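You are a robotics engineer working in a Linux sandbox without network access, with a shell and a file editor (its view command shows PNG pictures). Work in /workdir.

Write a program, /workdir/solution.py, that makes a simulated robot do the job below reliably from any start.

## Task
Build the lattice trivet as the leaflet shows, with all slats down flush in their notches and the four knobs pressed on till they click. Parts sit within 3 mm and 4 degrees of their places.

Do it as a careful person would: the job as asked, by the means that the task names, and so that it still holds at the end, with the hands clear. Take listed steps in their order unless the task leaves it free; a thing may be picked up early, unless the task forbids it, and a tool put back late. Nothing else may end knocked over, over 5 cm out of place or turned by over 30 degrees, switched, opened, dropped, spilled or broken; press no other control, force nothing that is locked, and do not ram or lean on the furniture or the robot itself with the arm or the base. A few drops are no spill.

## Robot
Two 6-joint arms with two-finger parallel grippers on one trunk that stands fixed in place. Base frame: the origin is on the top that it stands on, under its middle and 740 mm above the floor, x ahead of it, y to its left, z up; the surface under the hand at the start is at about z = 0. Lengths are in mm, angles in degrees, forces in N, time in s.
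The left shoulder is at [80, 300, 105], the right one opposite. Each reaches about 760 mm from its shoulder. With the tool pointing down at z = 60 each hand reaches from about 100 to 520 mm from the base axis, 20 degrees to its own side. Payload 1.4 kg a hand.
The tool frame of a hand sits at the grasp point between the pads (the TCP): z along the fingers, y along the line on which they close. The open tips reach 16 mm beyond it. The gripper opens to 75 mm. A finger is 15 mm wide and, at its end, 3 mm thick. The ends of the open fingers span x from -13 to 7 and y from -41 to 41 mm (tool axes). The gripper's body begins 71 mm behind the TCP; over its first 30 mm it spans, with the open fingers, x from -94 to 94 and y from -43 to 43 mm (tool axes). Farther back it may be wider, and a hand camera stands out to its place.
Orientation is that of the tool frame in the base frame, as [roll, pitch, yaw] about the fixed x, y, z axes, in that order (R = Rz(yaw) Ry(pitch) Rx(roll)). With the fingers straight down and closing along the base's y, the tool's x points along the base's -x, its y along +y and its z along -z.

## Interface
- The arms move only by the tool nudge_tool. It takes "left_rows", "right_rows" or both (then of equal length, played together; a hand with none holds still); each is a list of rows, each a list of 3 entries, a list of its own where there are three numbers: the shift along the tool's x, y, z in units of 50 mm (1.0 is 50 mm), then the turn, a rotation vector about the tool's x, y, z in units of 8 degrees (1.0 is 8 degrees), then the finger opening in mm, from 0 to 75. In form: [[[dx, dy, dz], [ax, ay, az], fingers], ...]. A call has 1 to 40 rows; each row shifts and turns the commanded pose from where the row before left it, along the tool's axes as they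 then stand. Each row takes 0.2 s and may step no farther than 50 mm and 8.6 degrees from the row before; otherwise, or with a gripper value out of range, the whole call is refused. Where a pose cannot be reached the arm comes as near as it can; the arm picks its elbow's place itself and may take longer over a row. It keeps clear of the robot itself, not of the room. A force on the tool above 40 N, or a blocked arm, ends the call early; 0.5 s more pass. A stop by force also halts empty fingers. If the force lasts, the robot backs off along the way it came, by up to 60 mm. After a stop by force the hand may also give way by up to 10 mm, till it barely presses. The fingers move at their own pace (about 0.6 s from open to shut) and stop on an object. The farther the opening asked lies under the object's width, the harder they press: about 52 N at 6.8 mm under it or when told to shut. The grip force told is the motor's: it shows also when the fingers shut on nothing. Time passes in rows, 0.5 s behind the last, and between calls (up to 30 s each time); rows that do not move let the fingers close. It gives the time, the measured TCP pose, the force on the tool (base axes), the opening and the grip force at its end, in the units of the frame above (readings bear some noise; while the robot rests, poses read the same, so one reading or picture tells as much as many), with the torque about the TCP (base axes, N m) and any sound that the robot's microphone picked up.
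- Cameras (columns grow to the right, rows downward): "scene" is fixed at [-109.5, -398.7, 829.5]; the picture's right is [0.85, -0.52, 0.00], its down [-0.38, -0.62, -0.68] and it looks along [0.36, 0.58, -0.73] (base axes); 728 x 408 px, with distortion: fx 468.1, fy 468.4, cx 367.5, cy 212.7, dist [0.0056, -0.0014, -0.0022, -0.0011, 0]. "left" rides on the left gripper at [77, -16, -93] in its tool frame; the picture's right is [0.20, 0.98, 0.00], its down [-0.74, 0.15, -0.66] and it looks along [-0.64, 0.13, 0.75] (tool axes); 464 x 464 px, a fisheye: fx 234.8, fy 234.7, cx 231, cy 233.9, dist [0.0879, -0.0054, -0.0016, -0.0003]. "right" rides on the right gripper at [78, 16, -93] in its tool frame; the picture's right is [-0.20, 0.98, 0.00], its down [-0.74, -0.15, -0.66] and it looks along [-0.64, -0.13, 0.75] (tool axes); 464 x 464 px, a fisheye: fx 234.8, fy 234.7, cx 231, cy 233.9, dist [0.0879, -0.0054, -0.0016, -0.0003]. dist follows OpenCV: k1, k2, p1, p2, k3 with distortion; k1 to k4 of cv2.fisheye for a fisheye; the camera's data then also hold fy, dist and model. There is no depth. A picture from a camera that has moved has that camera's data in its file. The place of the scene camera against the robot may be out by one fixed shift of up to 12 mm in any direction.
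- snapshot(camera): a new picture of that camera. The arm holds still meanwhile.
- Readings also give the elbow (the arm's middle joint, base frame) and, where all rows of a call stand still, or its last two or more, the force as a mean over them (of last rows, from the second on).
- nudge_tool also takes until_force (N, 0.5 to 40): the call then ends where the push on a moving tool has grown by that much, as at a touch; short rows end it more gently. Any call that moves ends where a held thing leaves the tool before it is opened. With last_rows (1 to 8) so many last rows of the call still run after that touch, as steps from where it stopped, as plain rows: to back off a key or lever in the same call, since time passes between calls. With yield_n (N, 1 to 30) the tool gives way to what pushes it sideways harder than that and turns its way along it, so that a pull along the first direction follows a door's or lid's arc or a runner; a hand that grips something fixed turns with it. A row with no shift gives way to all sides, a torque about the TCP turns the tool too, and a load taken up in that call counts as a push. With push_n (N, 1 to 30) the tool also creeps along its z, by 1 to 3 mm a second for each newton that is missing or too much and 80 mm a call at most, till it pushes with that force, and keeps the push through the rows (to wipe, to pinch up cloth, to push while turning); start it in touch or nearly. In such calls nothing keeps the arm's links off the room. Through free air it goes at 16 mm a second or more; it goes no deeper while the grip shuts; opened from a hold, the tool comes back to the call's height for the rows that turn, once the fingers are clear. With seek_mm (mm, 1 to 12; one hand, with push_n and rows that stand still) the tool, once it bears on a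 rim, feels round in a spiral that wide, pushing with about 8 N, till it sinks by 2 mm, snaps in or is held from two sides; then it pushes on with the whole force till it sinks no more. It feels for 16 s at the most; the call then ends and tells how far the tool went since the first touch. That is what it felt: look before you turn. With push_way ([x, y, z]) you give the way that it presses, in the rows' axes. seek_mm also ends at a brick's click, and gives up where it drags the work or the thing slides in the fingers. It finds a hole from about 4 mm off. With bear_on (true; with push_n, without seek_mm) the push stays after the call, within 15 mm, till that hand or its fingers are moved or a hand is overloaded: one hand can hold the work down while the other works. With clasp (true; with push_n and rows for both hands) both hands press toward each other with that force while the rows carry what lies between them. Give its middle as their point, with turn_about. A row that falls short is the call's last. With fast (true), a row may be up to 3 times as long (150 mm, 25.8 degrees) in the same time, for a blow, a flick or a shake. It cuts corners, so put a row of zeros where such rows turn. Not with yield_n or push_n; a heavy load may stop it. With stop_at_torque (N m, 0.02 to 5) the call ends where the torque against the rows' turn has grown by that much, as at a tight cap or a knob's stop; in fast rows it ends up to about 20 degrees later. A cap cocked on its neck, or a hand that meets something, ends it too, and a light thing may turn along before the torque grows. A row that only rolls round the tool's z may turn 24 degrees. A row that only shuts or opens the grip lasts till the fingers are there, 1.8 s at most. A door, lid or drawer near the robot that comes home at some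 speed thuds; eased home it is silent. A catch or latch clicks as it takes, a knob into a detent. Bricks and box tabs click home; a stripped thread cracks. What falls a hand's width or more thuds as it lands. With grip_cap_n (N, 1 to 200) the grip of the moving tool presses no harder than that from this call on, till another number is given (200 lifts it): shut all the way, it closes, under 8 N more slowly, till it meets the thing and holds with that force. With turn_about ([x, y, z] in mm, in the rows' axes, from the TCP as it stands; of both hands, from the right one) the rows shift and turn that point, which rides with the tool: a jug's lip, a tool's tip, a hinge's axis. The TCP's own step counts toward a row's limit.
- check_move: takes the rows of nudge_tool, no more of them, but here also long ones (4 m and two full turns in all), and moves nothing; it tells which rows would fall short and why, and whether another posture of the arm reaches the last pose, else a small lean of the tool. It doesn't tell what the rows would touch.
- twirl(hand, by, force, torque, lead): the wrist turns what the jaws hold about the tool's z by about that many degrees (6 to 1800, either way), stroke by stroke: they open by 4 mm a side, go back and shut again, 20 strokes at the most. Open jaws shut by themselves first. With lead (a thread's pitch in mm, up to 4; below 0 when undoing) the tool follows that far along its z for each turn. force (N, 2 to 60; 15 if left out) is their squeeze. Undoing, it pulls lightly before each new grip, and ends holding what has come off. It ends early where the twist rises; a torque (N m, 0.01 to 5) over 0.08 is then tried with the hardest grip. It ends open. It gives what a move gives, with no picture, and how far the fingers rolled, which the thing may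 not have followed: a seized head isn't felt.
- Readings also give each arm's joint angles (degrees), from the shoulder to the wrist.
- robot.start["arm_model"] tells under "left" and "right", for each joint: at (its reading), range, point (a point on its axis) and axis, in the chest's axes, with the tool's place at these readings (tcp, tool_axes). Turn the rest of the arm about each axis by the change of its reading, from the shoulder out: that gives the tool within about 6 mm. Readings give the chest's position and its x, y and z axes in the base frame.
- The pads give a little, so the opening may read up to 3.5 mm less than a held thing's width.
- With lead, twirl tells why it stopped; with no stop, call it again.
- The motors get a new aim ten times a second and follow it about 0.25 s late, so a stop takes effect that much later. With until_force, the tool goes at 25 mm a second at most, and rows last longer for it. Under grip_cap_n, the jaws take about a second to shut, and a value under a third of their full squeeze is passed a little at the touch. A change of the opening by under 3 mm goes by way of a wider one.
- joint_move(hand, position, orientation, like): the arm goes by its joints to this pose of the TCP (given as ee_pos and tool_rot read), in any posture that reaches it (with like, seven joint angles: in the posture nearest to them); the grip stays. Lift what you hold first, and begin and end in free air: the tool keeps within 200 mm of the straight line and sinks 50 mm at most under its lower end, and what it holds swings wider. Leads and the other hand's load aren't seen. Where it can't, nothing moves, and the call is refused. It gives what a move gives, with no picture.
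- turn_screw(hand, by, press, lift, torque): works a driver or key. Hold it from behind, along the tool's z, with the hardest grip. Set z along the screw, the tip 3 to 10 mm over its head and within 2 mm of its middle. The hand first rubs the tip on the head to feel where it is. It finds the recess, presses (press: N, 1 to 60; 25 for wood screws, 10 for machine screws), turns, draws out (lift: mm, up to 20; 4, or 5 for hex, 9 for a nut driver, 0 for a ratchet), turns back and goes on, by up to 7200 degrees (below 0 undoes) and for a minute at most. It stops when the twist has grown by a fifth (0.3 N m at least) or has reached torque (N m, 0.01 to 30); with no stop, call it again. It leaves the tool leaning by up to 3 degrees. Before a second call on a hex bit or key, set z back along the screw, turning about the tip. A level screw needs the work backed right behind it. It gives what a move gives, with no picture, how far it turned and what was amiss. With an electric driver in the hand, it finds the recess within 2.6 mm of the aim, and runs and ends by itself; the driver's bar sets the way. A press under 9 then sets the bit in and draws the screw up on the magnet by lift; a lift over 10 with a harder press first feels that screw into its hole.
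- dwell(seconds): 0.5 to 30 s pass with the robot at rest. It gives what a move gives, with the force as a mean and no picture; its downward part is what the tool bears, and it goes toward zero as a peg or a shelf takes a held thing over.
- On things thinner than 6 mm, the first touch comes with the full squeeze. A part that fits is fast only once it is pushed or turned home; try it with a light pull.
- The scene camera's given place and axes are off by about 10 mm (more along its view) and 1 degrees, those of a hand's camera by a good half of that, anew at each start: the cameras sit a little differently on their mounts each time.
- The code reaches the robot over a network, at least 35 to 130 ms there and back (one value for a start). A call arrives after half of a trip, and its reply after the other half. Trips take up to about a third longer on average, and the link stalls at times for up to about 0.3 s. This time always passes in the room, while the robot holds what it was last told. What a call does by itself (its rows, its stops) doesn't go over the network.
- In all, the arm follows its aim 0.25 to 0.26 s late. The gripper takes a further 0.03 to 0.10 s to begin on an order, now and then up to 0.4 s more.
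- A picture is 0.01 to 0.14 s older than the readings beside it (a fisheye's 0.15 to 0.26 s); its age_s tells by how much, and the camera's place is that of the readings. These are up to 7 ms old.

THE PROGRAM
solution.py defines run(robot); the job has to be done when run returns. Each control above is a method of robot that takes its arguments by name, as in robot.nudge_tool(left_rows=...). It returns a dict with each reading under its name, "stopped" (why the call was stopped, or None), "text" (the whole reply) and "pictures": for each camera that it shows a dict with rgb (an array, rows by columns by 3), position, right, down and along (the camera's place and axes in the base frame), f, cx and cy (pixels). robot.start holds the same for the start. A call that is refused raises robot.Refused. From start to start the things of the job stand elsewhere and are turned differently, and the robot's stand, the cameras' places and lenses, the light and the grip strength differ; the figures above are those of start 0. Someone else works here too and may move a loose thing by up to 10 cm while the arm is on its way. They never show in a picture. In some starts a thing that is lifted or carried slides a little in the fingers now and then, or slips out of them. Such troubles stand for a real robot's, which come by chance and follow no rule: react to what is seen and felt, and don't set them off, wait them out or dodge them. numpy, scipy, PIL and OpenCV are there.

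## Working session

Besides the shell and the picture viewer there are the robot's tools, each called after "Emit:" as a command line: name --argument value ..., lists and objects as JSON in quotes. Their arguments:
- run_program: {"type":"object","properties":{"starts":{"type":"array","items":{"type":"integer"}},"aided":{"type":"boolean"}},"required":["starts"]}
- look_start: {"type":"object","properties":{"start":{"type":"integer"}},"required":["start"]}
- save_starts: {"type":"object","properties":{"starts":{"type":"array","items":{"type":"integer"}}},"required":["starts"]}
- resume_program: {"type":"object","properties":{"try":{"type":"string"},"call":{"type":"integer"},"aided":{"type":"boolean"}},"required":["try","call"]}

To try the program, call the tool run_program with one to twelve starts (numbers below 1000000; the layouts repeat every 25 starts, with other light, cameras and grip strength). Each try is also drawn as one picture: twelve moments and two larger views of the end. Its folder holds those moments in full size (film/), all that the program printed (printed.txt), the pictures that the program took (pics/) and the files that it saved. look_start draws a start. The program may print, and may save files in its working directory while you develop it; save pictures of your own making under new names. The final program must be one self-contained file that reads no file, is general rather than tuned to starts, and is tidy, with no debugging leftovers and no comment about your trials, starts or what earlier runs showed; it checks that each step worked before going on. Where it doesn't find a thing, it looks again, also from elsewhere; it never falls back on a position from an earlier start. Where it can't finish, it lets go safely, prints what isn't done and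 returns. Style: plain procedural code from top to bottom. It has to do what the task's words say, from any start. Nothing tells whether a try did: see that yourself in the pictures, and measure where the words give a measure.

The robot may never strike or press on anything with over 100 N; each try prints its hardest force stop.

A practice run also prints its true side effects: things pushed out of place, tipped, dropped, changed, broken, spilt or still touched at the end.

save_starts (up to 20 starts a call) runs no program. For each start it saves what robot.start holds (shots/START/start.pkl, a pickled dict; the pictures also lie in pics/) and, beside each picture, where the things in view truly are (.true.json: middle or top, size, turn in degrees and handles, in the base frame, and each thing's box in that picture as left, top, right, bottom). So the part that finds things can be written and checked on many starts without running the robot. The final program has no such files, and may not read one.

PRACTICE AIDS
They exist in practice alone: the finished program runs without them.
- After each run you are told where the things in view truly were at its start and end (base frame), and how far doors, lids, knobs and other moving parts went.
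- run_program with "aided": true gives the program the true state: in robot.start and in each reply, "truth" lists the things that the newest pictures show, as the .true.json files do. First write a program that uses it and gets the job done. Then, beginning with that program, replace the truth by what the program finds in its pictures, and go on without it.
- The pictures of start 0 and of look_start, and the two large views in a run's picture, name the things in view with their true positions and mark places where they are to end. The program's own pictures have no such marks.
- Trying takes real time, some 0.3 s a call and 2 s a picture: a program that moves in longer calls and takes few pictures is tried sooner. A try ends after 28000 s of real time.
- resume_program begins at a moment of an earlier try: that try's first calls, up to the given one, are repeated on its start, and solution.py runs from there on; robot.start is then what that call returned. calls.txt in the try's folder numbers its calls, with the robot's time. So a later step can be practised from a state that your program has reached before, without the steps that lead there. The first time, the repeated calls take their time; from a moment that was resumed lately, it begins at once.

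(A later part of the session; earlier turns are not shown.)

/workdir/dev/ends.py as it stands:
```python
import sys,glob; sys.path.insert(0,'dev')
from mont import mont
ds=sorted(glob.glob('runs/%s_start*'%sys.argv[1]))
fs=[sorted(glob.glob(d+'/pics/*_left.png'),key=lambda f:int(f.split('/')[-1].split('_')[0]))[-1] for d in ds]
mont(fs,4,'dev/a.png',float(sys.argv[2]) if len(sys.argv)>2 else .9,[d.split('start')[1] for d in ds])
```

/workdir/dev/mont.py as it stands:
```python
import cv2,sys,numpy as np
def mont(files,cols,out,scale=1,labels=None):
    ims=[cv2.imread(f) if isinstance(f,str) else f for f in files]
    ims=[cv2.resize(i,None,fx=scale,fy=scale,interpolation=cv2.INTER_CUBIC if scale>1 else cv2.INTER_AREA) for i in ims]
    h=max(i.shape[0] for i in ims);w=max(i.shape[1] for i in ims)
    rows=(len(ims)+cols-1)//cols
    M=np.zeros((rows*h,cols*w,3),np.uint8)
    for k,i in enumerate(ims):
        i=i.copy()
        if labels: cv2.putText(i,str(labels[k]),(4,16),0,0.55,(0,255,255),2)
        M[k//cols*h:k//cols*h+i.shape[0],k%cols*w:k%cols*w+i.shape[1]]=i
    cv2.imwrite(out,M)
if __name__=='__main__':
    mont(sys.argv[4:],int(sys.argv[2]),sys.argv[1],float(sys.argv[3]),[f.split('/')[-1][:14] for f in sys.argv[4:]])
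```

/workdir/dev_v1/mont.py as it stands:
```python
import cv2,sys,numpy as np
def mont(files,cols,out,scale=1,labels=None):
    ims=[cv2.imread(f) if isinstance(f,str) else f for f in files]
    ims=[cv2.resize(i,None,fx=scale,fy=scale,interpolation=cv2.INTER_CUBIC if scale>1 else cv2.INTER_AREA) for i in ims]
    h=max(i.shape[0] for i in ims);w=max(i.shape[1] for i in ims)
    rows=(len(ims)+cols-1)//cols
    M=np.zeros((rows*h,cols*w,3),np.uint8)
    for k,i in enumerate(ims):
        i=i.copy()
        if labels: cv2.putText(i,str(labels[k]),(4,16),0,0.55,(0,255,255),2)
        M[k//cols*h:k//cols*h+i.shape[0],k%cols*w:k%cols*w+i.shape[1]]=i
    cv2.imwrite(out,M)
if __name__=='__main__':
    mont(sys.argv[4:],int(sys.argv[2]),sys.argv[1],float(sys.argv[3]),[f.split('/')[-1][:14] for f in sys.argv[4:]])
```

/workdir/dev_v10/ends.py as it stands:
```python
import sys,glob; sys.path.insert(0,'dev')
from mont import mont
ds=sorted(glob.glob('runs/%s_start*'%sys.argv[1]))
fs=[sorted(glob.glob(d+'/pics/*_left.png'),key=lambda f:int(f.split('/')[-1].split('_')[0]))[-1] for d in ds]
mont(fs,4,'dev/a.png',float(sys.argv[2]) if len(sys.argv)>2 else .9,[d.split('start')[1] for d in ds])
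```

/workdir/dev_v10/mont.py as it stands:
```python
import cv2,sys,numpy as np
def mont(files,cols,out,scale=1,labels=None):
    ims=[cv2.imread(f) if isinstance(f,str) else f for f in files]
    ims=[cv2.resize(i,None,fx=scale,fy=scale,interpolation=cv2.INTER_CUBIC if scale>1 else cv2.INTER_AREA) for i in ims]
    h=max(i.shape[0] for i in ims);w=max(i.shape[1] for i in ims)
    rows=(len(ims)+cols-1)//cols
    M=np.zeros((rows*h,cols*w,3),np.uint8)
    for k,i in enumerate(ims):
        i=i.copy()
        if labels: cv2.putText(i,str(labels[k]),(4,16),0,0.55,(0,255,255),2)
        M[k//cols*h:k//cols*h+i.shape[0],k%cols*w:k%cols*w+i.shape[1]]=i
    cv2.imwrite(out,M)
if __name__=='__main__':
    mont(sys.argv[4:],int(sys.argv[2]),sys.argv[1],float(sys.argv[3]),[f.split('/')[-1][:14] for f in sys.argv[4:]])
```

View /workdir/dev/a.png

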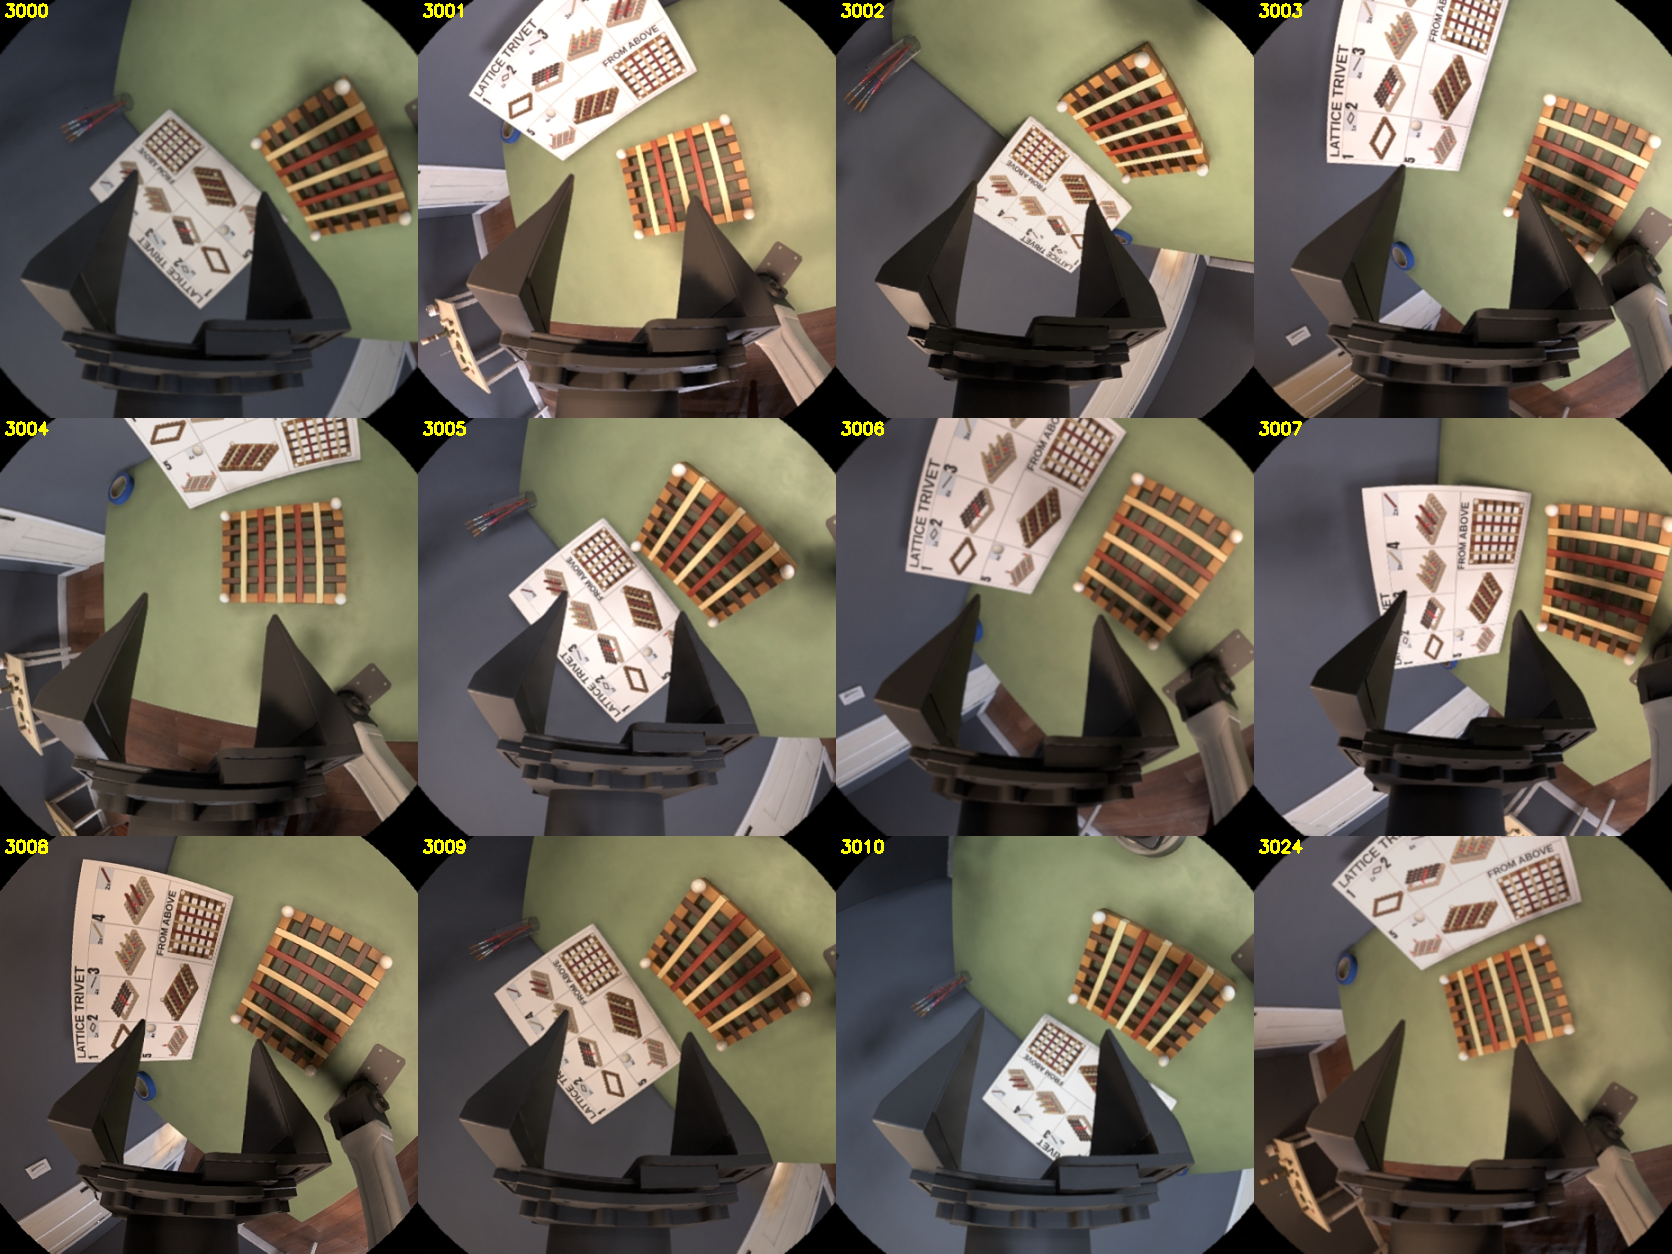

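View /workdir/start0/pics/000_scene.png

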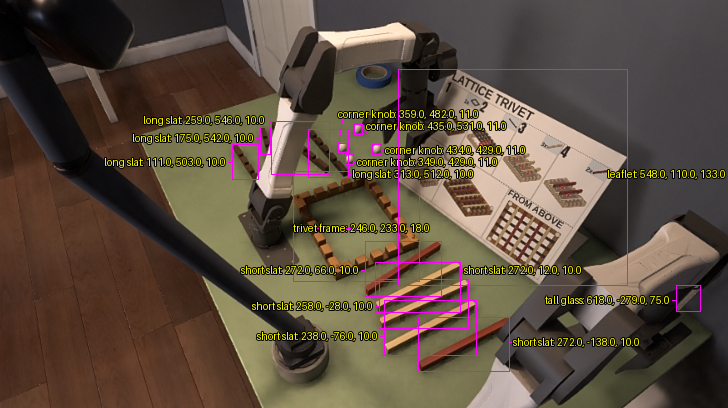

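Emit:
run_program --starts '[3011,3012,3013,3014,3015,3016,3017,3018,3019,3020,3021,3022]'

```text
start 3011: the program ran to its end; ended at 716 s after 385 calls; force stops 0; side effects: none; picture: runs/041_start3011/film.png
truly, at the start (base frame, mm): trivet frame middle [249.0, 230.0, 18.0], turned -87.0 degrees; long slat middle [94.0, 516.0, 10.0], turned -103.0 degrees; long slat middle [183.0, 506.0, 10.0], turned -105.0 degrees; long slat middle [265.0, 525.0, 10.0], turned -95.0 degrees; long slat middle [317.0, 509.0, 10.0], turned -92.0 degrees; short slat middle [314.0, -60.0, 10.0], turned -4.0 degrees; short slat middle [266.0, 66.0, 10.0], turned 1.0 degrees; short slat middle [218.0, 22.0, 10.0], turned 6.0 degrees; short slat middle [185.0, -139.0, 10.0], turned 24.0 degrees; short slat middle [273.0, -23.0, 10.0], turned 0.0 degrees; corner knob middle [423.0, 571.0, 11.0], turned 60.0 degrees; corner knob middle [442.0, 497.0, 11.0], turned 95.0 degrees; corner knob middle [359.0, 450.0, 11.0], turned 64.0 degrees; corner knob middle [368.0, 405.0, 11.0], turned 88.0 degrees; tall glass middle [618.0, -279.0, 75.0], turned -70.0 degrees; art brush middle [627.0, -261.0, 125.0], turned 25.0 degrees
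truly, at the end (base frame, mm): trivet frame middle [249.0, 229.0, 18.0], turned -87.0 degrees; long slat middle [303.0, 232.0, 18.0], turned 93.0 degrees; long slat middle [267.0, 231.0, 18.0], turned 93.0 degrees; long slat middle [231.0, 229.0, 18.0], turned 93.0 degrees; long slat middle [195.0, 226.0, 18.0], turned 93.0 degrees; short slat middle [244.0, 305.0, 18.0], turned 3.0 degrees; short slat middle [251.0, 191.0, 18.0], turned 3.0 degrees; short slat middle [253.0, 154.0, 18.0], turned 3.0 degrees; short slat middle [246.0, 267.0, 18.0], turned 3.0 degrees; short slat middle [249.0, 230.0, 18.0], turned 3.0 degrees; corner knob middle [164.0, 111.0, 39.0], turned -32.0 degrees; corner knob middle [346.0, 121.0, 39.0], turned 39.0 degrees; corner knob middle [333.0, 348.0, 39.0], turned 48.0 degrees; corner knob middle [152.0, 338.0, 39.0], turned 128.0 degrees; leaflet middle [537.0, 217.0, 133.0], turned -97.0 degrees
The trivet is built.

start 3012: the program ran to its end; ended at 874 s after 466 calls; force stops 0; side effects: none; picture: runs/041_start3012/film.png
truly, at the start (base frame, mm): trivet frame middle [237.0, 242.0, 18.0], turned -93.0 degrees; long slat middle [145.0, 545.0, 10.0], turned -109.0 degrees; long slat middle [220.0, 534.0, 10.0], turned -92.0 degrees; long slat middle [281.0, 550.0, 10.0], turned -91.0 degrees; long slat middle [318.0, 515.0, 10.0], turned -87.0 degrees; short slat middle [266.0, -62.0, 10.0], turned 1.0 degrees; short slat middle [306.0, 62.0, 10.0], turned 2.0 degrees; short slat middle [298.0, 23.0, 10.0], turned -4.0 degrees; short slat middle [200.0, -137.0, 10.0], turned -28.0 degrees; short slat middle [238.0, -23.0, 10.0], turned -3.0 degrees; corner knob middle [441.0, 572.0, 11.0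], turned 80.0 degrees; corner knob middle [381.0, 522.0, 11.0], turned 95.0 degrees; corner knob middle [359.0, 468.0, 11.0], turned 80.0 degrees; corner knob middle [377.0, 382.0, 11.0], turned 101.0 degrees; tall glass middle [618.0, -279.0, 75.0], turned -70.0 degrees; art brush middle [627.0, -261.0, 125.0], turned 25.0 degrees
truly, at the end (base frame, mm): trivet frame middle [231.0, 226.0, 18.0], turned -94.0 degrees; long slat middle [285.0, 222.0, 18.0], turned 86.0 degrees; long slat middle [249.0, 224.0, 18.0], turned 86.0 degrees; long slat middle [213.0, 227.0, 18.0], turned 86.0 degrees; long slat middle [177.0, 230.0, 18.0], turned 86.0 degrees; short slat middle [237.0, 302.0, 18.0], turned 176.0 degrees; short slat middle [229.0, 188.0, 18.0], turned -4.0 degrees; short slat middle [226.0, 150.0, 18.0], turned -4.0 degrees; short slat middle [234.0, 264.0, 18.0], turned -4.0 degrees; short slat middle [231.0, 226.0, 18.0], turned -4.0 degrees; corner knob middle [132.0, 119.0, 39.0], turned -73.0 degrees; corner knob middle [330.0, 333.0, 39.0], turned 54.0 degrees; corner knob middle [149.0, 346.0, 39.0], turned 95.0 degrees; corner knob middle [314.0, 106.0, 39.0], turned 55.0 degrees; leaflet middle [533.0, 321.0, 133.0], turned -93.0 degrees
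red part: the red part has gone
The trivet is built.

start 3013: the program ran to its end; ended at 1245 s after 656 calls; force stops 0; side effects: none; picture: runs/041_start3013/film.png
truly, at the start (base frame, mm): trivet frame middle [335.0, 194.0, 18.0], turned -127.0 degrees; long slat middle [457.0, 491.0, 10.0], turned -104.0 degrees; long slat middle [531.0, 416.0, 10.0], turned -135.0 degrees; long slat middle [549.0, 384.0, 10.0], turned -136.0 degrees; long slat middle [612.0, 381.0, 10.0], turned -139.0 degrees; short slat middle [103.0, 10.0, 10.0], turned -46.0 degrees; short slat middle [237.0, 53.0, 10.0], turned -43.0 degrees; short slat middle [223.0, 15.0, 10.0], turned -44.0 degrees; short slat middle [149.0, -149.0, 10.0], turned -73.0 degrees; short slat middle [190.0, -23.0, 10.0], turned -45.0 degrees; corner knob middle [728.0, 277.0, 11.0], turned 59.0 degrees; corner knob middle [642.0, 297.0, 11.0], turned 52.0 degrees; corner knob middle [646.0, 217.0, 11.0], turned 12.0 degrees; corner knob middle [546.0, 162.0, 11.0], turned 31.0 degrees; art brush middle [258.0, -416.0, 125.0], turned -20.0 degrees; art brush middle [261.0, -429.0, 126.0], turned -17.0 degrees
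truly, at the end (base frame, mm): trivet frame middle [336.0, 191.0, 18.0], turned -127.0 degrees; long slat middle [350.0, 180.0, 18.0], turned -127.0 degrees; long slat middle [379.0, 158.0, 18.0], turned -127.0 degrees; long slat middle [322.0, 202.0, 18.0], turned 53.0 degrees; long slat middle [293.0, 224.0, 18.0], turned 53.0 degrees; short slat middle [382.0, 252.0, 18.0], turned -37.0 degrees; short slat middle [313.0, 161.0, 18.0], turned -37.0 degrees; short slat middle [290.0, 131.0, 18.0], turned -37.0 degrees; short slat middle [359.0, 221.0, 18.0], turned -37.0 degrees; short slat middle [336.0, 191.0, 18.0], turned -37.0 degrees; corner knob middle [194.0, 156.0, 39.0], turned -130.0 degrees; corner knob middle [478.0, 227.0, 39.0], turned 77.0 degrees; corner knob middle [339.0, 46.0, 39.0], turned -159.0 degrees; corner knob middle [333.0, 337.0, 39.0], turned 168.0 degrees; art brush middle [258.0, -416.0, 125.0], turned -20.0 degrees; art brush middle [261.0, -429.0, 126.0], turned -17.0 degrees
long part: the long slat does not go into its notches
long part: the long part has gone
long part: the long slat does not go into its notches
The trivet is built.

start 3014: the program ran to its end; ended at 847 s after 452 calls; force stops 0; side effects: none; picture: runs/041_start3014/film.png
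truly, at the start (base frame, mm): trivet frame middle [244.0, 172.0, 18.0], turned -88.0 degrees; long slat middle [153.0, 467.0, 10.0], turned -104.0 degrees; long slat middle [235.0, 473.0, 10.0], turned -91.0 degrees; long slat middle [269.0, 462.0, 10.0], turned -90.0 degrees; long slat middle [314.0, 451.0, 10.0], turned -95.0 degrees; short slat middle [343.0, -119.0, 10.0], turned -7.0 degrees; short slat middle [233.0, 19.0, 10.0], turned 1.0 degrees; short slat middle [267.0, -41.0, 10.0], turned 1.0 degrees; short slat middle [345.0, -203.0, 10.0], turned 16.0 degrees; short slat middle [263.0, -74.0, 10.0], turned 2.0 degrees; corner knob middle [486.0, 467.0, 11.0], turned 73.0 degrees; corner knob middle [364.0, 463.0, 11.0], turned 99.0 degrees; corner knob middle [359.0, 409.0, 11.0], turned 98.0 degrees; corner knob middle [363.0, 350.0, 11.0], turned 90.0 degrees; art brush middle [627.0, -311.0, 125.0], turned 25.0 degrees; tall glass middle [618.0, -329.0, 75.0], turned -70.0 degrees
truly, at the end (base frame, mm): trivet frame middle [244.0, 172.0, 18.0], turned -88.0 degrees; long slat middle [298.0, 174.0, 18.0], turned 92.0 degrees; long slat middle [190.0, 170.0, 18.0], turned 92.0 degrees; long slat middle [226.0, 171.0, 18.0], turned 92.0 degrees; long slat middle [262.0, 173.0, 18.0], turned 92.0 degrees; short slat middle [247.0, 96.0, 18.0], turned 2.0 degrees; short slat middle [243.0, 210.0, 18.0], turned 2.0 degrees; short slat middle [241.0, 248.0, 18.0], turned 2.0 degrees; short slat middle [245.0, 134.0, 18.0], turned 2.0 degrees; short slat middle [244.0, 172.0, 18.0], turned 2.0 degrees; corner knob middle [331.0, 289.0, 39.0], turned 50.0 degrees; corner knob middle [149.0, 283.0, 39.0], turned 35.0 degrees; corner knob middle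 [157.0, 55.0, 39.0], turned 8.0 degrees; corner knob middle [339.0, 61.0, 39.0], turned 24.0 degrees; leaflet middle [530.0, 183.0, 133.0], turned -103.0 degrees; art brush middle [627.0, -311.0, 125.0], turned 25.0 degrees
knob part: the move was cut short: out of reach
The trivet is built.

start 3015: the program ran to its end; ended at 948 s after 486 calls; force stops 0; side effects: none; picture: runs/041_start3015/film.png
truly, at the start (base frame, mm): trivet frame middle [242.0, 129.0, 18.0], turned -94.0 degrees; long slat middle [169.0, 415.0, 10.0], turned -91.0 degrees; long slat middle [228.0, 403.0, 10.0], turned -84.0 degrees; long slat middle [269.0, 412.0, 10.0], turned -90.0 degrees; long slat middle [297.0, 444.0, 10.0], turned -90.0 degrees; short slat middle [256.0, -173.0, 10.0], turned 4.0 degrees; short slat middle [293.0, -32.0, 10.0], turned -5.0 degrees; short slat middle [236.0, -82.0, 10.0], turned -7.0 degrees; short slat middle [267.0, -234.0, 10.0], turned -7.0 degrees; short slat middle [259.0, -125.0, 10.0], turned -1.0 degrees; corner knob middle [366.0, 459.0, 11.0], turned 92.0 degrees; corner knob middle [368.0, 411.0, 11.0], turned 118.0 degrees; corner knob middle [370.0, 368.0, 11.0], turned 89.0 degrees; corner knob middle [342.0, 329.0, 11.0], turned 92.0 degrees; art brush middle [627.0, -361.0, 125.0], turned 25.0 degrees; tall glass middle [618.0, -379.0, 75.0], turned -70.0 degrees
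truly, at the end (base frame, mm): trivet frame middle [242.0, 129.0, 18.0], turned -94.0 degrees; long slat middle [296.0, 126.0, 18.0], turned 86.0 degrees; long slat middle [260.0, 128.0, 18.0], turned 86.0 degrees; long slat middle [224.0, 130.0, 18.0], turned 86.0 degrees; long slat middle [188.0, 132.0, 18.0], turned 86.0 degrees; short slat middle [247.0, 205.0, 18.0], turned -4.0 degrees; short slat middle [240.0, 91.0, 18.0], turned -4.0 degrees; short slat middle [237.0, 53.0, 18.0], turned -4.0 degrees; short slat middle [244.0, 167.0, 18.0], turned -4.0 degrees; short slat middle [242.0, 129.0, 18.0], turned -4.0 degrees; corner knob middle [340.0, 237.0, 39.0], turned 35.0 degrees; corner knob middle [326.0, 9.0, 39.0], turned -11.0 degrees; corner knob middle [144.0, 21.0, 39.0], turned -73.0 degrees; corner knob middle [159.0, 248.0, 39.0], turned 95.0 degrees; leaflet middle [544.0, 249.0, 133.0], turned -79.0 degrees
pale part: the pale part has gone
pale part: no pale part is in sight and within reach
The trivet is built.

start 3016: the program ran to its end; ended at 919 s after 483 calls; force stops 0; side effects: none; picture: runs/041_start3016/film.png
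truly, at the start (base frame, mm): trivet frame middle [365.0, 179.0, 18.0], turned -133.0 degrees; long slat middle [490.0, 438.0, 10.0], turned -131.0 degrees; long slat middle [390.0, 461.0, 10.0], turned -137.0 degrees; long slat middle [543.0, 390.0, 10.0], turned -144.0 degrees; long slat middle [606.0, 357.0, 10.0], turned -134.0 degrees; short slat middle [217.0, -106.0, 10.0], turned -41.0 degrees; short slat middle [256.0, 46.0, 10.0], turned -44.0 degrees; short slat middle [229.0, 13.0, 10.0], turned -47.0 degrees; short slat middle [169.0, -157.0, 10.0], turned -57.0 degrees; short slat middle [175.0, 9.0, 10.0], turned -51.0 degrees; corner knob middle [684.0, 375.0, 11.0], turned 40.0 degrees; corner knob middle [638.0, 330.0, 11.0], turned 38.0 degrees; corner knob middle [581.0, 277.0, 11.0], turned 32.0 degrees; corner knob middle [557.0, 243.0, 11.0], turned 53.0 degrees; art brush middle [258.0, -416.0, 125.0], turned -20.0 degrees; art brush middle [261.0, -429.0, 126.0], turned -17.0 degrees
truly, at the end (base frame, mm): trivet frame middle [365.0, 181.0, 18.0], turned -133.0 degrees; long slat middle [378.0, 169.0, 18.0], turned -133.0 degrees; long slat middle [405.0, 144.0, 18.0], turned -133.0 degrees; long slat middle [352.0, 193.0, 18.0], turned -133.0 degrees; long slat middle [325.0, 218.0, 18.0], turned -133.0 degrees; short slat middle [417.0, 237.0, 18.0], turned -43.0 degrees; short slat middle [339.0, 153.0, 18.0], turned -43.0 degrees; short slat middle [314.0, 125.0, 18.0], turned -43.0 degrees; short slat middle [391.0, 209.0, 18.0], turned -43.0 degrees; short slat middle [365.0, 181.0, 18.0], turned -43.0 degrees; corner knob middle [221.0, 159.0, 39.0], turned -125.0 degrees; corner knob middle [355.0, 35.0, 39.0], turned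 5.0 degrees; corner knob middle [509.0, 203.0, 39.0], turned 14.0 degrees; corner knob middle [376.0, 326.0, 39.0], turned -179.0 degrees; art brush middle [258.0, -416.0, 125.0], turned -20.0 degrees; art brush middle [261.0, -429.0, 126.0], turned -17.0 degrees
The trivet is built.

start 3017: the program ran to its end; ended at 699 s after 364 calls; force stops 0; side effects: none; picture: runs/041_start3017/film.png
truly, at the start (base frame, mm): trivet frame middle [242.0, 228.0, 18.0], turned -90.0 degrees; long slat middle [116.0, 527.0, 10.0], turned -87.0 degrees; long slat middle [207.0, 530.0, 10.0], turned -89.0 degrees; long slat middle [255.0, 523.0, 10.0], turned -94.0 degrees; long slat middle [292.0, 512.0, 10.0], turned -90.0 degrees; short slat middle [345.0, -62.0, 10.0], turned -4.0 degrees; short slat middle [241.0, 72.0, 10.0], turned 3.0 degrees; short slat middle [183.0, 23.0, 10.0], turned -5.0 degrees; short slat middle [187.0, -140.0, 10.0], turned -18.0 degrees; short slat middle [273.0, -23.0, 10.0], turned 0.0 degrees; corner knob middle [384.0, 594.0, 11.0], turned 66.0 degrees; corner knob middle [412.0, 534.0, 11.0], turned 81.0 degrees; corner knob middle [330.0, 470.0, 11.0], turned 85.0 degrees; corner knob middle [331.0, 392.0, 11.0], turned 93.0 degrees; tall glass middle [618.0, -279.0, 75.0], turned -70.0 degrees; art brush middle [627.0, -261.0, 125.0], turned 25.0 degrees
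truly, at the end (base frame, mm): trivet frame middle [242.0, 228.0, 18.0], turned -90.0 degrees; long slat middle [296.0, 228.0, 18.0], turned 90.0 degrees; long slat middle [188.0, 228.0, 18.0], turned -90.0 degrees; long slat middle [224.0, 228.0, 18.0], turned 90.0 degrees; long slat middle [260.0, 228.0, 18.0], turned 90.0 degrees; short slat middle [243.0, 152.0, 18.0], turned 0.0 degrees; short slat middle [242.0, 266.0, 18.0], turned 0.0 degrees; short slat middle [242.0, 304.0, 18.0], turned 0.0 degrees; short slat middle [242.0, 190.0, 18.0], turned -180.0 degrees; short slat middle [242.0, 228.0, 18.0], turned 0.0 degrees; corner knob middle [151.0, 342.0, 39.0], turned -179.0 degrees; corner knob middle [333.0, 343.0, 39.0], turned 51.0 degrees; corner knob middle [334.0, 115.0, 39.0], turned 19.0 degrees; corner knob middle [152.0, 114.0, 39.0], turned -25.0 degrees; leaflet middle [508.0, 253.0, 133.0], turned -89.0 degrees
long part: the long part has gone
The trivet is built.

start 3018: the program ran to its end; ended at 934 s after 486 calls; force stops 0; side effects: none; picture: runs/041_start3018/film.png
truly, at the start (base frame, mm): trivet frame middle [245.0, 128.0, 18.0], turned -86.0 degrees; long slat middle [162.0, 442.0, 10.0], turned -96.0 degrees; long slat middle [219.0, 427.0, 10.0], turned -93.0 degrees; long slat middle [266.0, 436.0, 10.0], turned -90.0 degrees; long slat middle [302.0, 439.0, 10.0], turned -90.0 degrees; short slat middle [304.0, -176.0, 10.0], turned 2.0 degrees; short slat middle [273.0, -38.0, 10.0], turned 5.0 degrees; short slat middle [290.0, -90.0, 10.0], turned -1.0 degrees; short slat middle [175.0, -225.0, 10.0], turned 0.0 degrees; short slat middle [308.0, -131.0, 10.0], turned -6.0 degrees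; corner knob middle [382.0, 482.0, 11.0], turned 90.0 degrees; corner knob middle [406.0, 401.0, 11.0], turned 108.0 degrees; corner knob middle [352.0, 360.0, 11.0], turned 107.0 degrees; corner knob middle [401.0, 281.0, 11.0], turned 113.0 degrees; tall glass middle [618.0, -379.0, 75.0], turned -70.0 degrees; art brush middle [637.0, -369.0, 126.0], turned 28.0 degrees
truly, at the end (base frame, mm): trivet frame middle [245.0, 127.0, 18.0], turned -86.0 degrees; long slat middle [299.0, 132.0, 18.0], turned 94.0 degrees; long slat middle [263.0, 129.0, 18.0], turned 94.0 degrees; long slat middle [191.0, 123.0, 18.0], turned 94.0 degrees; long slat middle [227.0, 126.0, 18.0], turned 94.0 degrees; short slat middle [251.0, 51.0, 18.0], turned 4.0 degrees; short slat middle [242.0, 165.0, 18.0], turned 5.0 degrees; short slat middle [239.0, 203.0, 18.0], turned 4.0 degrees; short slat middle [248.0, 89.0, 18.0], turned 4.0 degrees; short slat middle [246.0, 127.0, 18.0], turned 4.0 degrees; corner knob middle [327.0, 248.0, 39.0], turned 47.0 degrees; corner knob middle [146.0, 234.0, 39.0], turned 82.0 degrees; corner knob middle [164.0, 7.0, 39.0], turned 21.0 degrees; corner knob middle [345.0, 21.0, 39.0], turned 41.0 degrees
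The trivet is built.

start 3019: the program ran to its end; ended at 777 s after 419 calls; force stops 0; side effects: none; picture: runs/041_start3019/film.png
truly, at the start (base frame, mm): trivet frame middle [271.0, 173.0, 18.0], turned -95.0 degrees; long slat middle [132.0, 462.0, 10.0], turned -87.0 degrees; long slat middle [199.0, 466.0, 10.0], turned -86.0 degrees; long slat middle [271.0, 465.0, 10.0], turned -86.0 degrees; long slat middle [326.0, 498.0, 10.0], turned -90.0 degrees; short slat middle [336.0, -117.0, 10.0], turned -3.0 degrees; short slat middle [258.0, 1.0, 10.0], turned 2.0 degrees; short slat middle [279.0, -43.0, 10.0], turned -2.0 degrees; short slat middle [269.0, -180.0, 10.0], turned -18.0 degrees; short slat middle [314.0, -80.0, 10.0], turned 3.0 degrees; corner knob middle [400.0, 545.0, 11.0], turned 80.0 degrees; corner knob middle [414.0, 383.0, 11.0], turned 70.0 degrees; corner knob middle [374.0, 424.0, 11.0], turned 89.0 degrees; corner knob middle [439.0, 342.0, 11.0], turned 91.0 degrees; art brush middle [627.0, -311.0, 125.0], turned 25.0 degrees; tall glass middle [618.0, -329.0, 75.0], turned -70.0 degrees
truly, at the end (base frame, mm): trivet frame middle [272.0, 173.0, 18.0], turned -95.0 degrees; long slat middle [325.0, 168.0, 18.0], turned 85.0 degrees; long slat middle [289.0, 171.0, 18.0], turned 85.0 degrees; long slat middle [254.0, 175.0, 18.0], turned 85.0 degrees; long slat middle [218.0, 178.0, 18.0], turned 85.0 degrees; short slat middle [272.0, 173.0, 18.0], turned -5.0 degrees; short slat middle [268.0, 135.0, 18.0], turned -5.0 degrees; short slat middle [265.0, 97.0, 18.0], turned -5.0 degrees; short slat middle [275.0, 211.0, 18.0], turned -5.0 degrees; short slat middle [278.0, 249.0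, 18.0], turned -5.0 degrees; corner knob middle [353.0, 52.0, 39.0], turned 8.0 degrees; corner knob middle [372.0, 279.0, 39.0], turned -20.0 degrees; corner knob middle [191.0, 294.0, 39.0], turned 54.0 degrees; corner knob middle [171.0, 67.0, 39.0], turned 38.0 degrees; art brush middle [627.0, -311.0, 125.0], turned 25.0 degrees; art brush middle [631.0, -346.0, 126.0], turned -52.0 degrees
The trivet is built.

start 3020: the program ran to its end; ended at 846 s after 462 calls; force stops 0; side effects: none; picture: runs/041_start3020/film.png
truly, at the start (base frame, mm): trivet frame middle [387.0, 161.0, 18.0], turned -135.0 degrees; long slat middle [325.0, 434.0, 10.0], turned -107.0 degrees; long slat middle [411.0, 380.0, 10.0], turned -138.0 degrees; long slat middle [527.0, 420.0, 10.0], turned -135.0 degrees; long slat middle [670.0, 280.0, 10.0], turned -135.0 degrees; short slat middle [123.0, -7.0, 10.0], turned -53.0 degrees; short slat middle [159.0, 140.0, 10.0], turned -47.0 degrees; short slat middle [228.0, 15.0, 10.0], turned -49.0 degrees; short slat middle [160.0, -129.0, 10.0], turned -43.0 degrees; short slat middle [179.0, -2.0, 10.0], turned -45.0 degrees; corner knob middle [716.0, 241.0, 11.0], turned 58.0 degrees; corner knob middle [643.0, 168.0, 11.0], turned 66.0 degrees; corner knob middle [601.0, 145.0, 11.0], turned 51.0 degrees; corner knob middle [568.0, 278.0, 11.0], turned 56.0 degrees; art brush middle [258.0, -416.0, 125.0], turned -20.0 degrees; art brush middle [261.0, -429.0, 126.0], turned -17.0 degrees
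truly, at the end (base frame, mm): trivet frame middle [386.0, 160.0, 18.0], turned -135.0 degrees; long slat middle [424.0, 122.0, 18.0], turned -135.0 degrees; long slat middle [399.0, 148.0, 18.0], turned -135.0 degrees; long slat middle [374.0, 173.0, 18.0], turned -135.0 degrees; long slat middle [348.0, 199.0, 18.0], turned -135.0 degrees; short slat middle [440.0, 214.0, 18.0], turned -45.0 degrees; short slat middle [359.0, 134.0, 18.0], turned -45.0 degrees; short slat middle [333.0, 107.0, 18.0], turned -45.0 degrees; short slat middle [413.0, 187.0, 18.0], turned -45.0 degrees; short slat middle [386.0, 160.0, 18.0], turned -45.0 degrees; corner knob middle [241.0, 144.0, 39.0], turned 103.0 degrees; corner knob middle [370.0, 15.0, 39.0], turned 72.0 degrees; corner knob middle [531.0, 177.0, 39.0], turned 42.0 degrees; corner knob middle [403.0, 305.0, 39.0], turned 151.0 degrees; art brush middle [258.0, -416.0, 125.0], turned -20.0 degrees; art brush middle [261.0, -429.0, 126.0], turned -17.0 degrees
The trivet is built.

start 3021: the program ran to its end; ended at 840 s after 450 calls; force stops 0; side effects: none; picture: runs/041_start3021/film.png
truly, at the start (base frame, mm): trivet frame middle [296.0, 124.0, 18.0], turned -92.0 degrees; long slat middle [149.0, 314.0, 10.0], turned -87.0 degrees; long slat middle [210.0, 448.0, 10.0], turned -98.0 degrees; long slat middle [271.0, 403.0, 10.0], turned -95.0 degrees; long slat middle [328.0, 397.0, 10.0], turned -91.0 degrees; short slat middle [253.0, -165.0, 10.0], turned 1.0 degrees; short slat middle [307.0, -34.0, 10.0], turned -4.0 degrees; short slat middle [291.0, -80.0, 10.0], turned 5.0 degrees; short slat middle [229.0, -236.0, 10.0], turned -22.0 degrees; short slat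 middle [244.0, -128.0, 10.0], turned -1.0 degrees; corner knob middle [415.0, 478.0, 11.0], turned 115.0 degrees; corner knob middle [399.0, 416.0, 11.0], turned 78.0 degrees; corner knob middle [401.0, 342.0, 11.0], turned 77.0 degrees; corner knob middle [394.0, 295.0, 11.0], turned 77.0 degrees; leaflet middle [540.0, 188.0, 133.0], turned -89.0 degrees; tall glass middle [618.0, -379.0, 75.0], turned -70.0 degrees
truly, at the end (base frame, mm): trivet frame middle [296.0, 125.0, 18.0], turned -92.0 degrees; long slat middle [242.0, 127.0, 18.0], turned 88.0 degrees; long slat middle [350.0, 123.0, 18.0], turned 88.0 degrees; long slat middle [314.0, 124.0, 18.0], turned 88.0 degrees; long slat middle [278.0, 125.0, 18.0], turned 88.0 degrees; short slat middle [299.0, 201.0, 18.0], turned 178.0 degrees; short slat middle [295.0, 87.0, 18.0], turned -2.0 degrees; short slat middle [294.0, 49.0, 18.0], turned -2.0 degrees; short slat middle [297.0, 163.0, 18.0], turned 178.0 degrees; short slat middle [296.0, 125.0, 18.0], turned -2.0 degrees; corner knob middle [391.0, 236.0, 39.0], turned 107.0 degrees; corner knob middle [209.0, 242.0, 39.0], turned 22.0 degrees; corner knob middle [201.0, 14.0, 39.0], turned -75.0 degrees; corner knob middle [383.0, 8.0, 39.0], turned 54.0 degrees; leaflet middle [540.0, 188.0, 133.0], turned -89.0 degrees
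The trivet is built.

start 3022: the program ran to its end; ended at 833 s after 450 calls; force stops 0; side effects: none; picture: runs/041_start3022/film.png
truly, at the start (base frame, mm): trivet frame middle [343.0, 202.0, 18.0], turned -131.0 degrees; long slat middle [380.0, 481.0, 10.0], turned -118.0 degrees; long slat middle [527.0, 424.0, 10.0], turned -137.0 degrees; long slat middle [485.0, 455.0, 10.0], turned -137.0 degrees; long slat middle [575.0, 408.0, 10.0], turned -129.0 degrees; short slat middle [147.0, -14.0, 10.0], turned -48.0 degrees; short slat middle [210.0, 93.0, 10.0], turned -48.0 degrees; short slat middle [234.0, 10.0, 10.0], turned -43.0 degrees; short slat middle [132.0, -89.0, 10.0], turned -63.0 degrees; short slat middle [185.0, 6.0, 10.0], turned -49.0 degrees; corner knob middle [713.0, 313.0, 11.0], turned 57.0 degrees; corner knob middle [504.0, 268.0, 11.0], turned 55.0 degrees; corner knob middle [581.0, 308.0, 11.0], turned 8.0 degrees; corner knob middle [542.0, 239.0, 11.0], turned 31.0 degrees; tall glass middle [240.0, -422.0, 75.0], turned -115.0 degrees; leaflet middle [557.0, 69.0, 133.0], turned -134.0 degrees
truly, at the end (base frame, mm): trivet frame middle [345.0, 200.0, 18.0], turned -130.0 degrees; long slat middle [386.0, 165.0, 18.0], turned -130.0 degrees; long slat middle [331.0, 212.0, 18.0], turned -130.0 degrees; long slat middle [359.0, 188.0, 18.0], turned -130.0 degrees; long slat middle [304.0, 235.0, 18.0], turned -130.0 degrees; short slat middle [394.0, 258.0, 18.0], turned -40.0 degrees; short slat middle [320.0, 171.0, 18.0], turned -40.0 degrees; short slat middle [296.0, 142.0, 18.0], turned -40.0 degrees; short slat middle [370.0, 229.0, 18.0], turned -40.0 degrees; short slat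 middle [345.0, 200.0, 18.0], turned -40.0 degrees; corner knob middle [202.0, 172.0, 39.0], turned 102.0 degrees; corner knob middle [349.0, 346.0, 39.0], turned -15.0 degrees; corner knob middle [488.0, 228.0, 39.0], turned -26.0 degrees; corner knob middle [341.0, 54.0, 39.0], turned -34.0 degrees; art brush middle [258.0, -416.0, 125.0], turned -20.0 degrees; art brush middle [261.0, -429.0, 126.0], turned -17.0 degrees
The trivet is built.
```

```bash
cd /workdir && python3 dev/ends.py 041 && ls runs/041_start3013 && grep -n -i -E "thud|left the|slip|stopp" runs/041_start30*/calls.txt | head -30; grep -n "has gone" solution.py; grep -c -i click runs/04[01]_start30*/calls.txt
```

```text
calls.txt
film
film.png
pics
printed.txt
solution.py
1480:        raise Trouble('the %s part has gone' % kind)
runs/040_start3000/calls.txt:0
runs/040_start3001/calls.txt:0
runs/040_start3002/calls.txt:0
runs/040_start3003/calls.txt:0
runs/040_start3004/calls.txt:0
runs/040_start3005/calls.txt:0
runs/040_start3006/calls.txt:0
runs/040_start3007/calls.txt:0
runs/040_start3008/calls.txt:0
runs/040_start3009/calls.txt:0
runs/040_start3010/calls.txt:0
runs/040_start3024/calls.txt:0
runs/041_start3011/calls.txt:0
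runs/041_start3012/calls.txt:0
runs/041_start3013/calls.txt:0
runs/041_start3014/calls.txt:0
runs/041_start3015/calls.txt:0
runs/041_start3016/calls.txt:0
runs/041_start3017/calls.txt:0
runs/041_start3018/calls.txt:0
runs/041_start3019/calls.txt:0
runs/041_start3020/calls.txt:0
runs/041_start3021/calls.txt:0
runs/041_start3022/calls.txt:0
```

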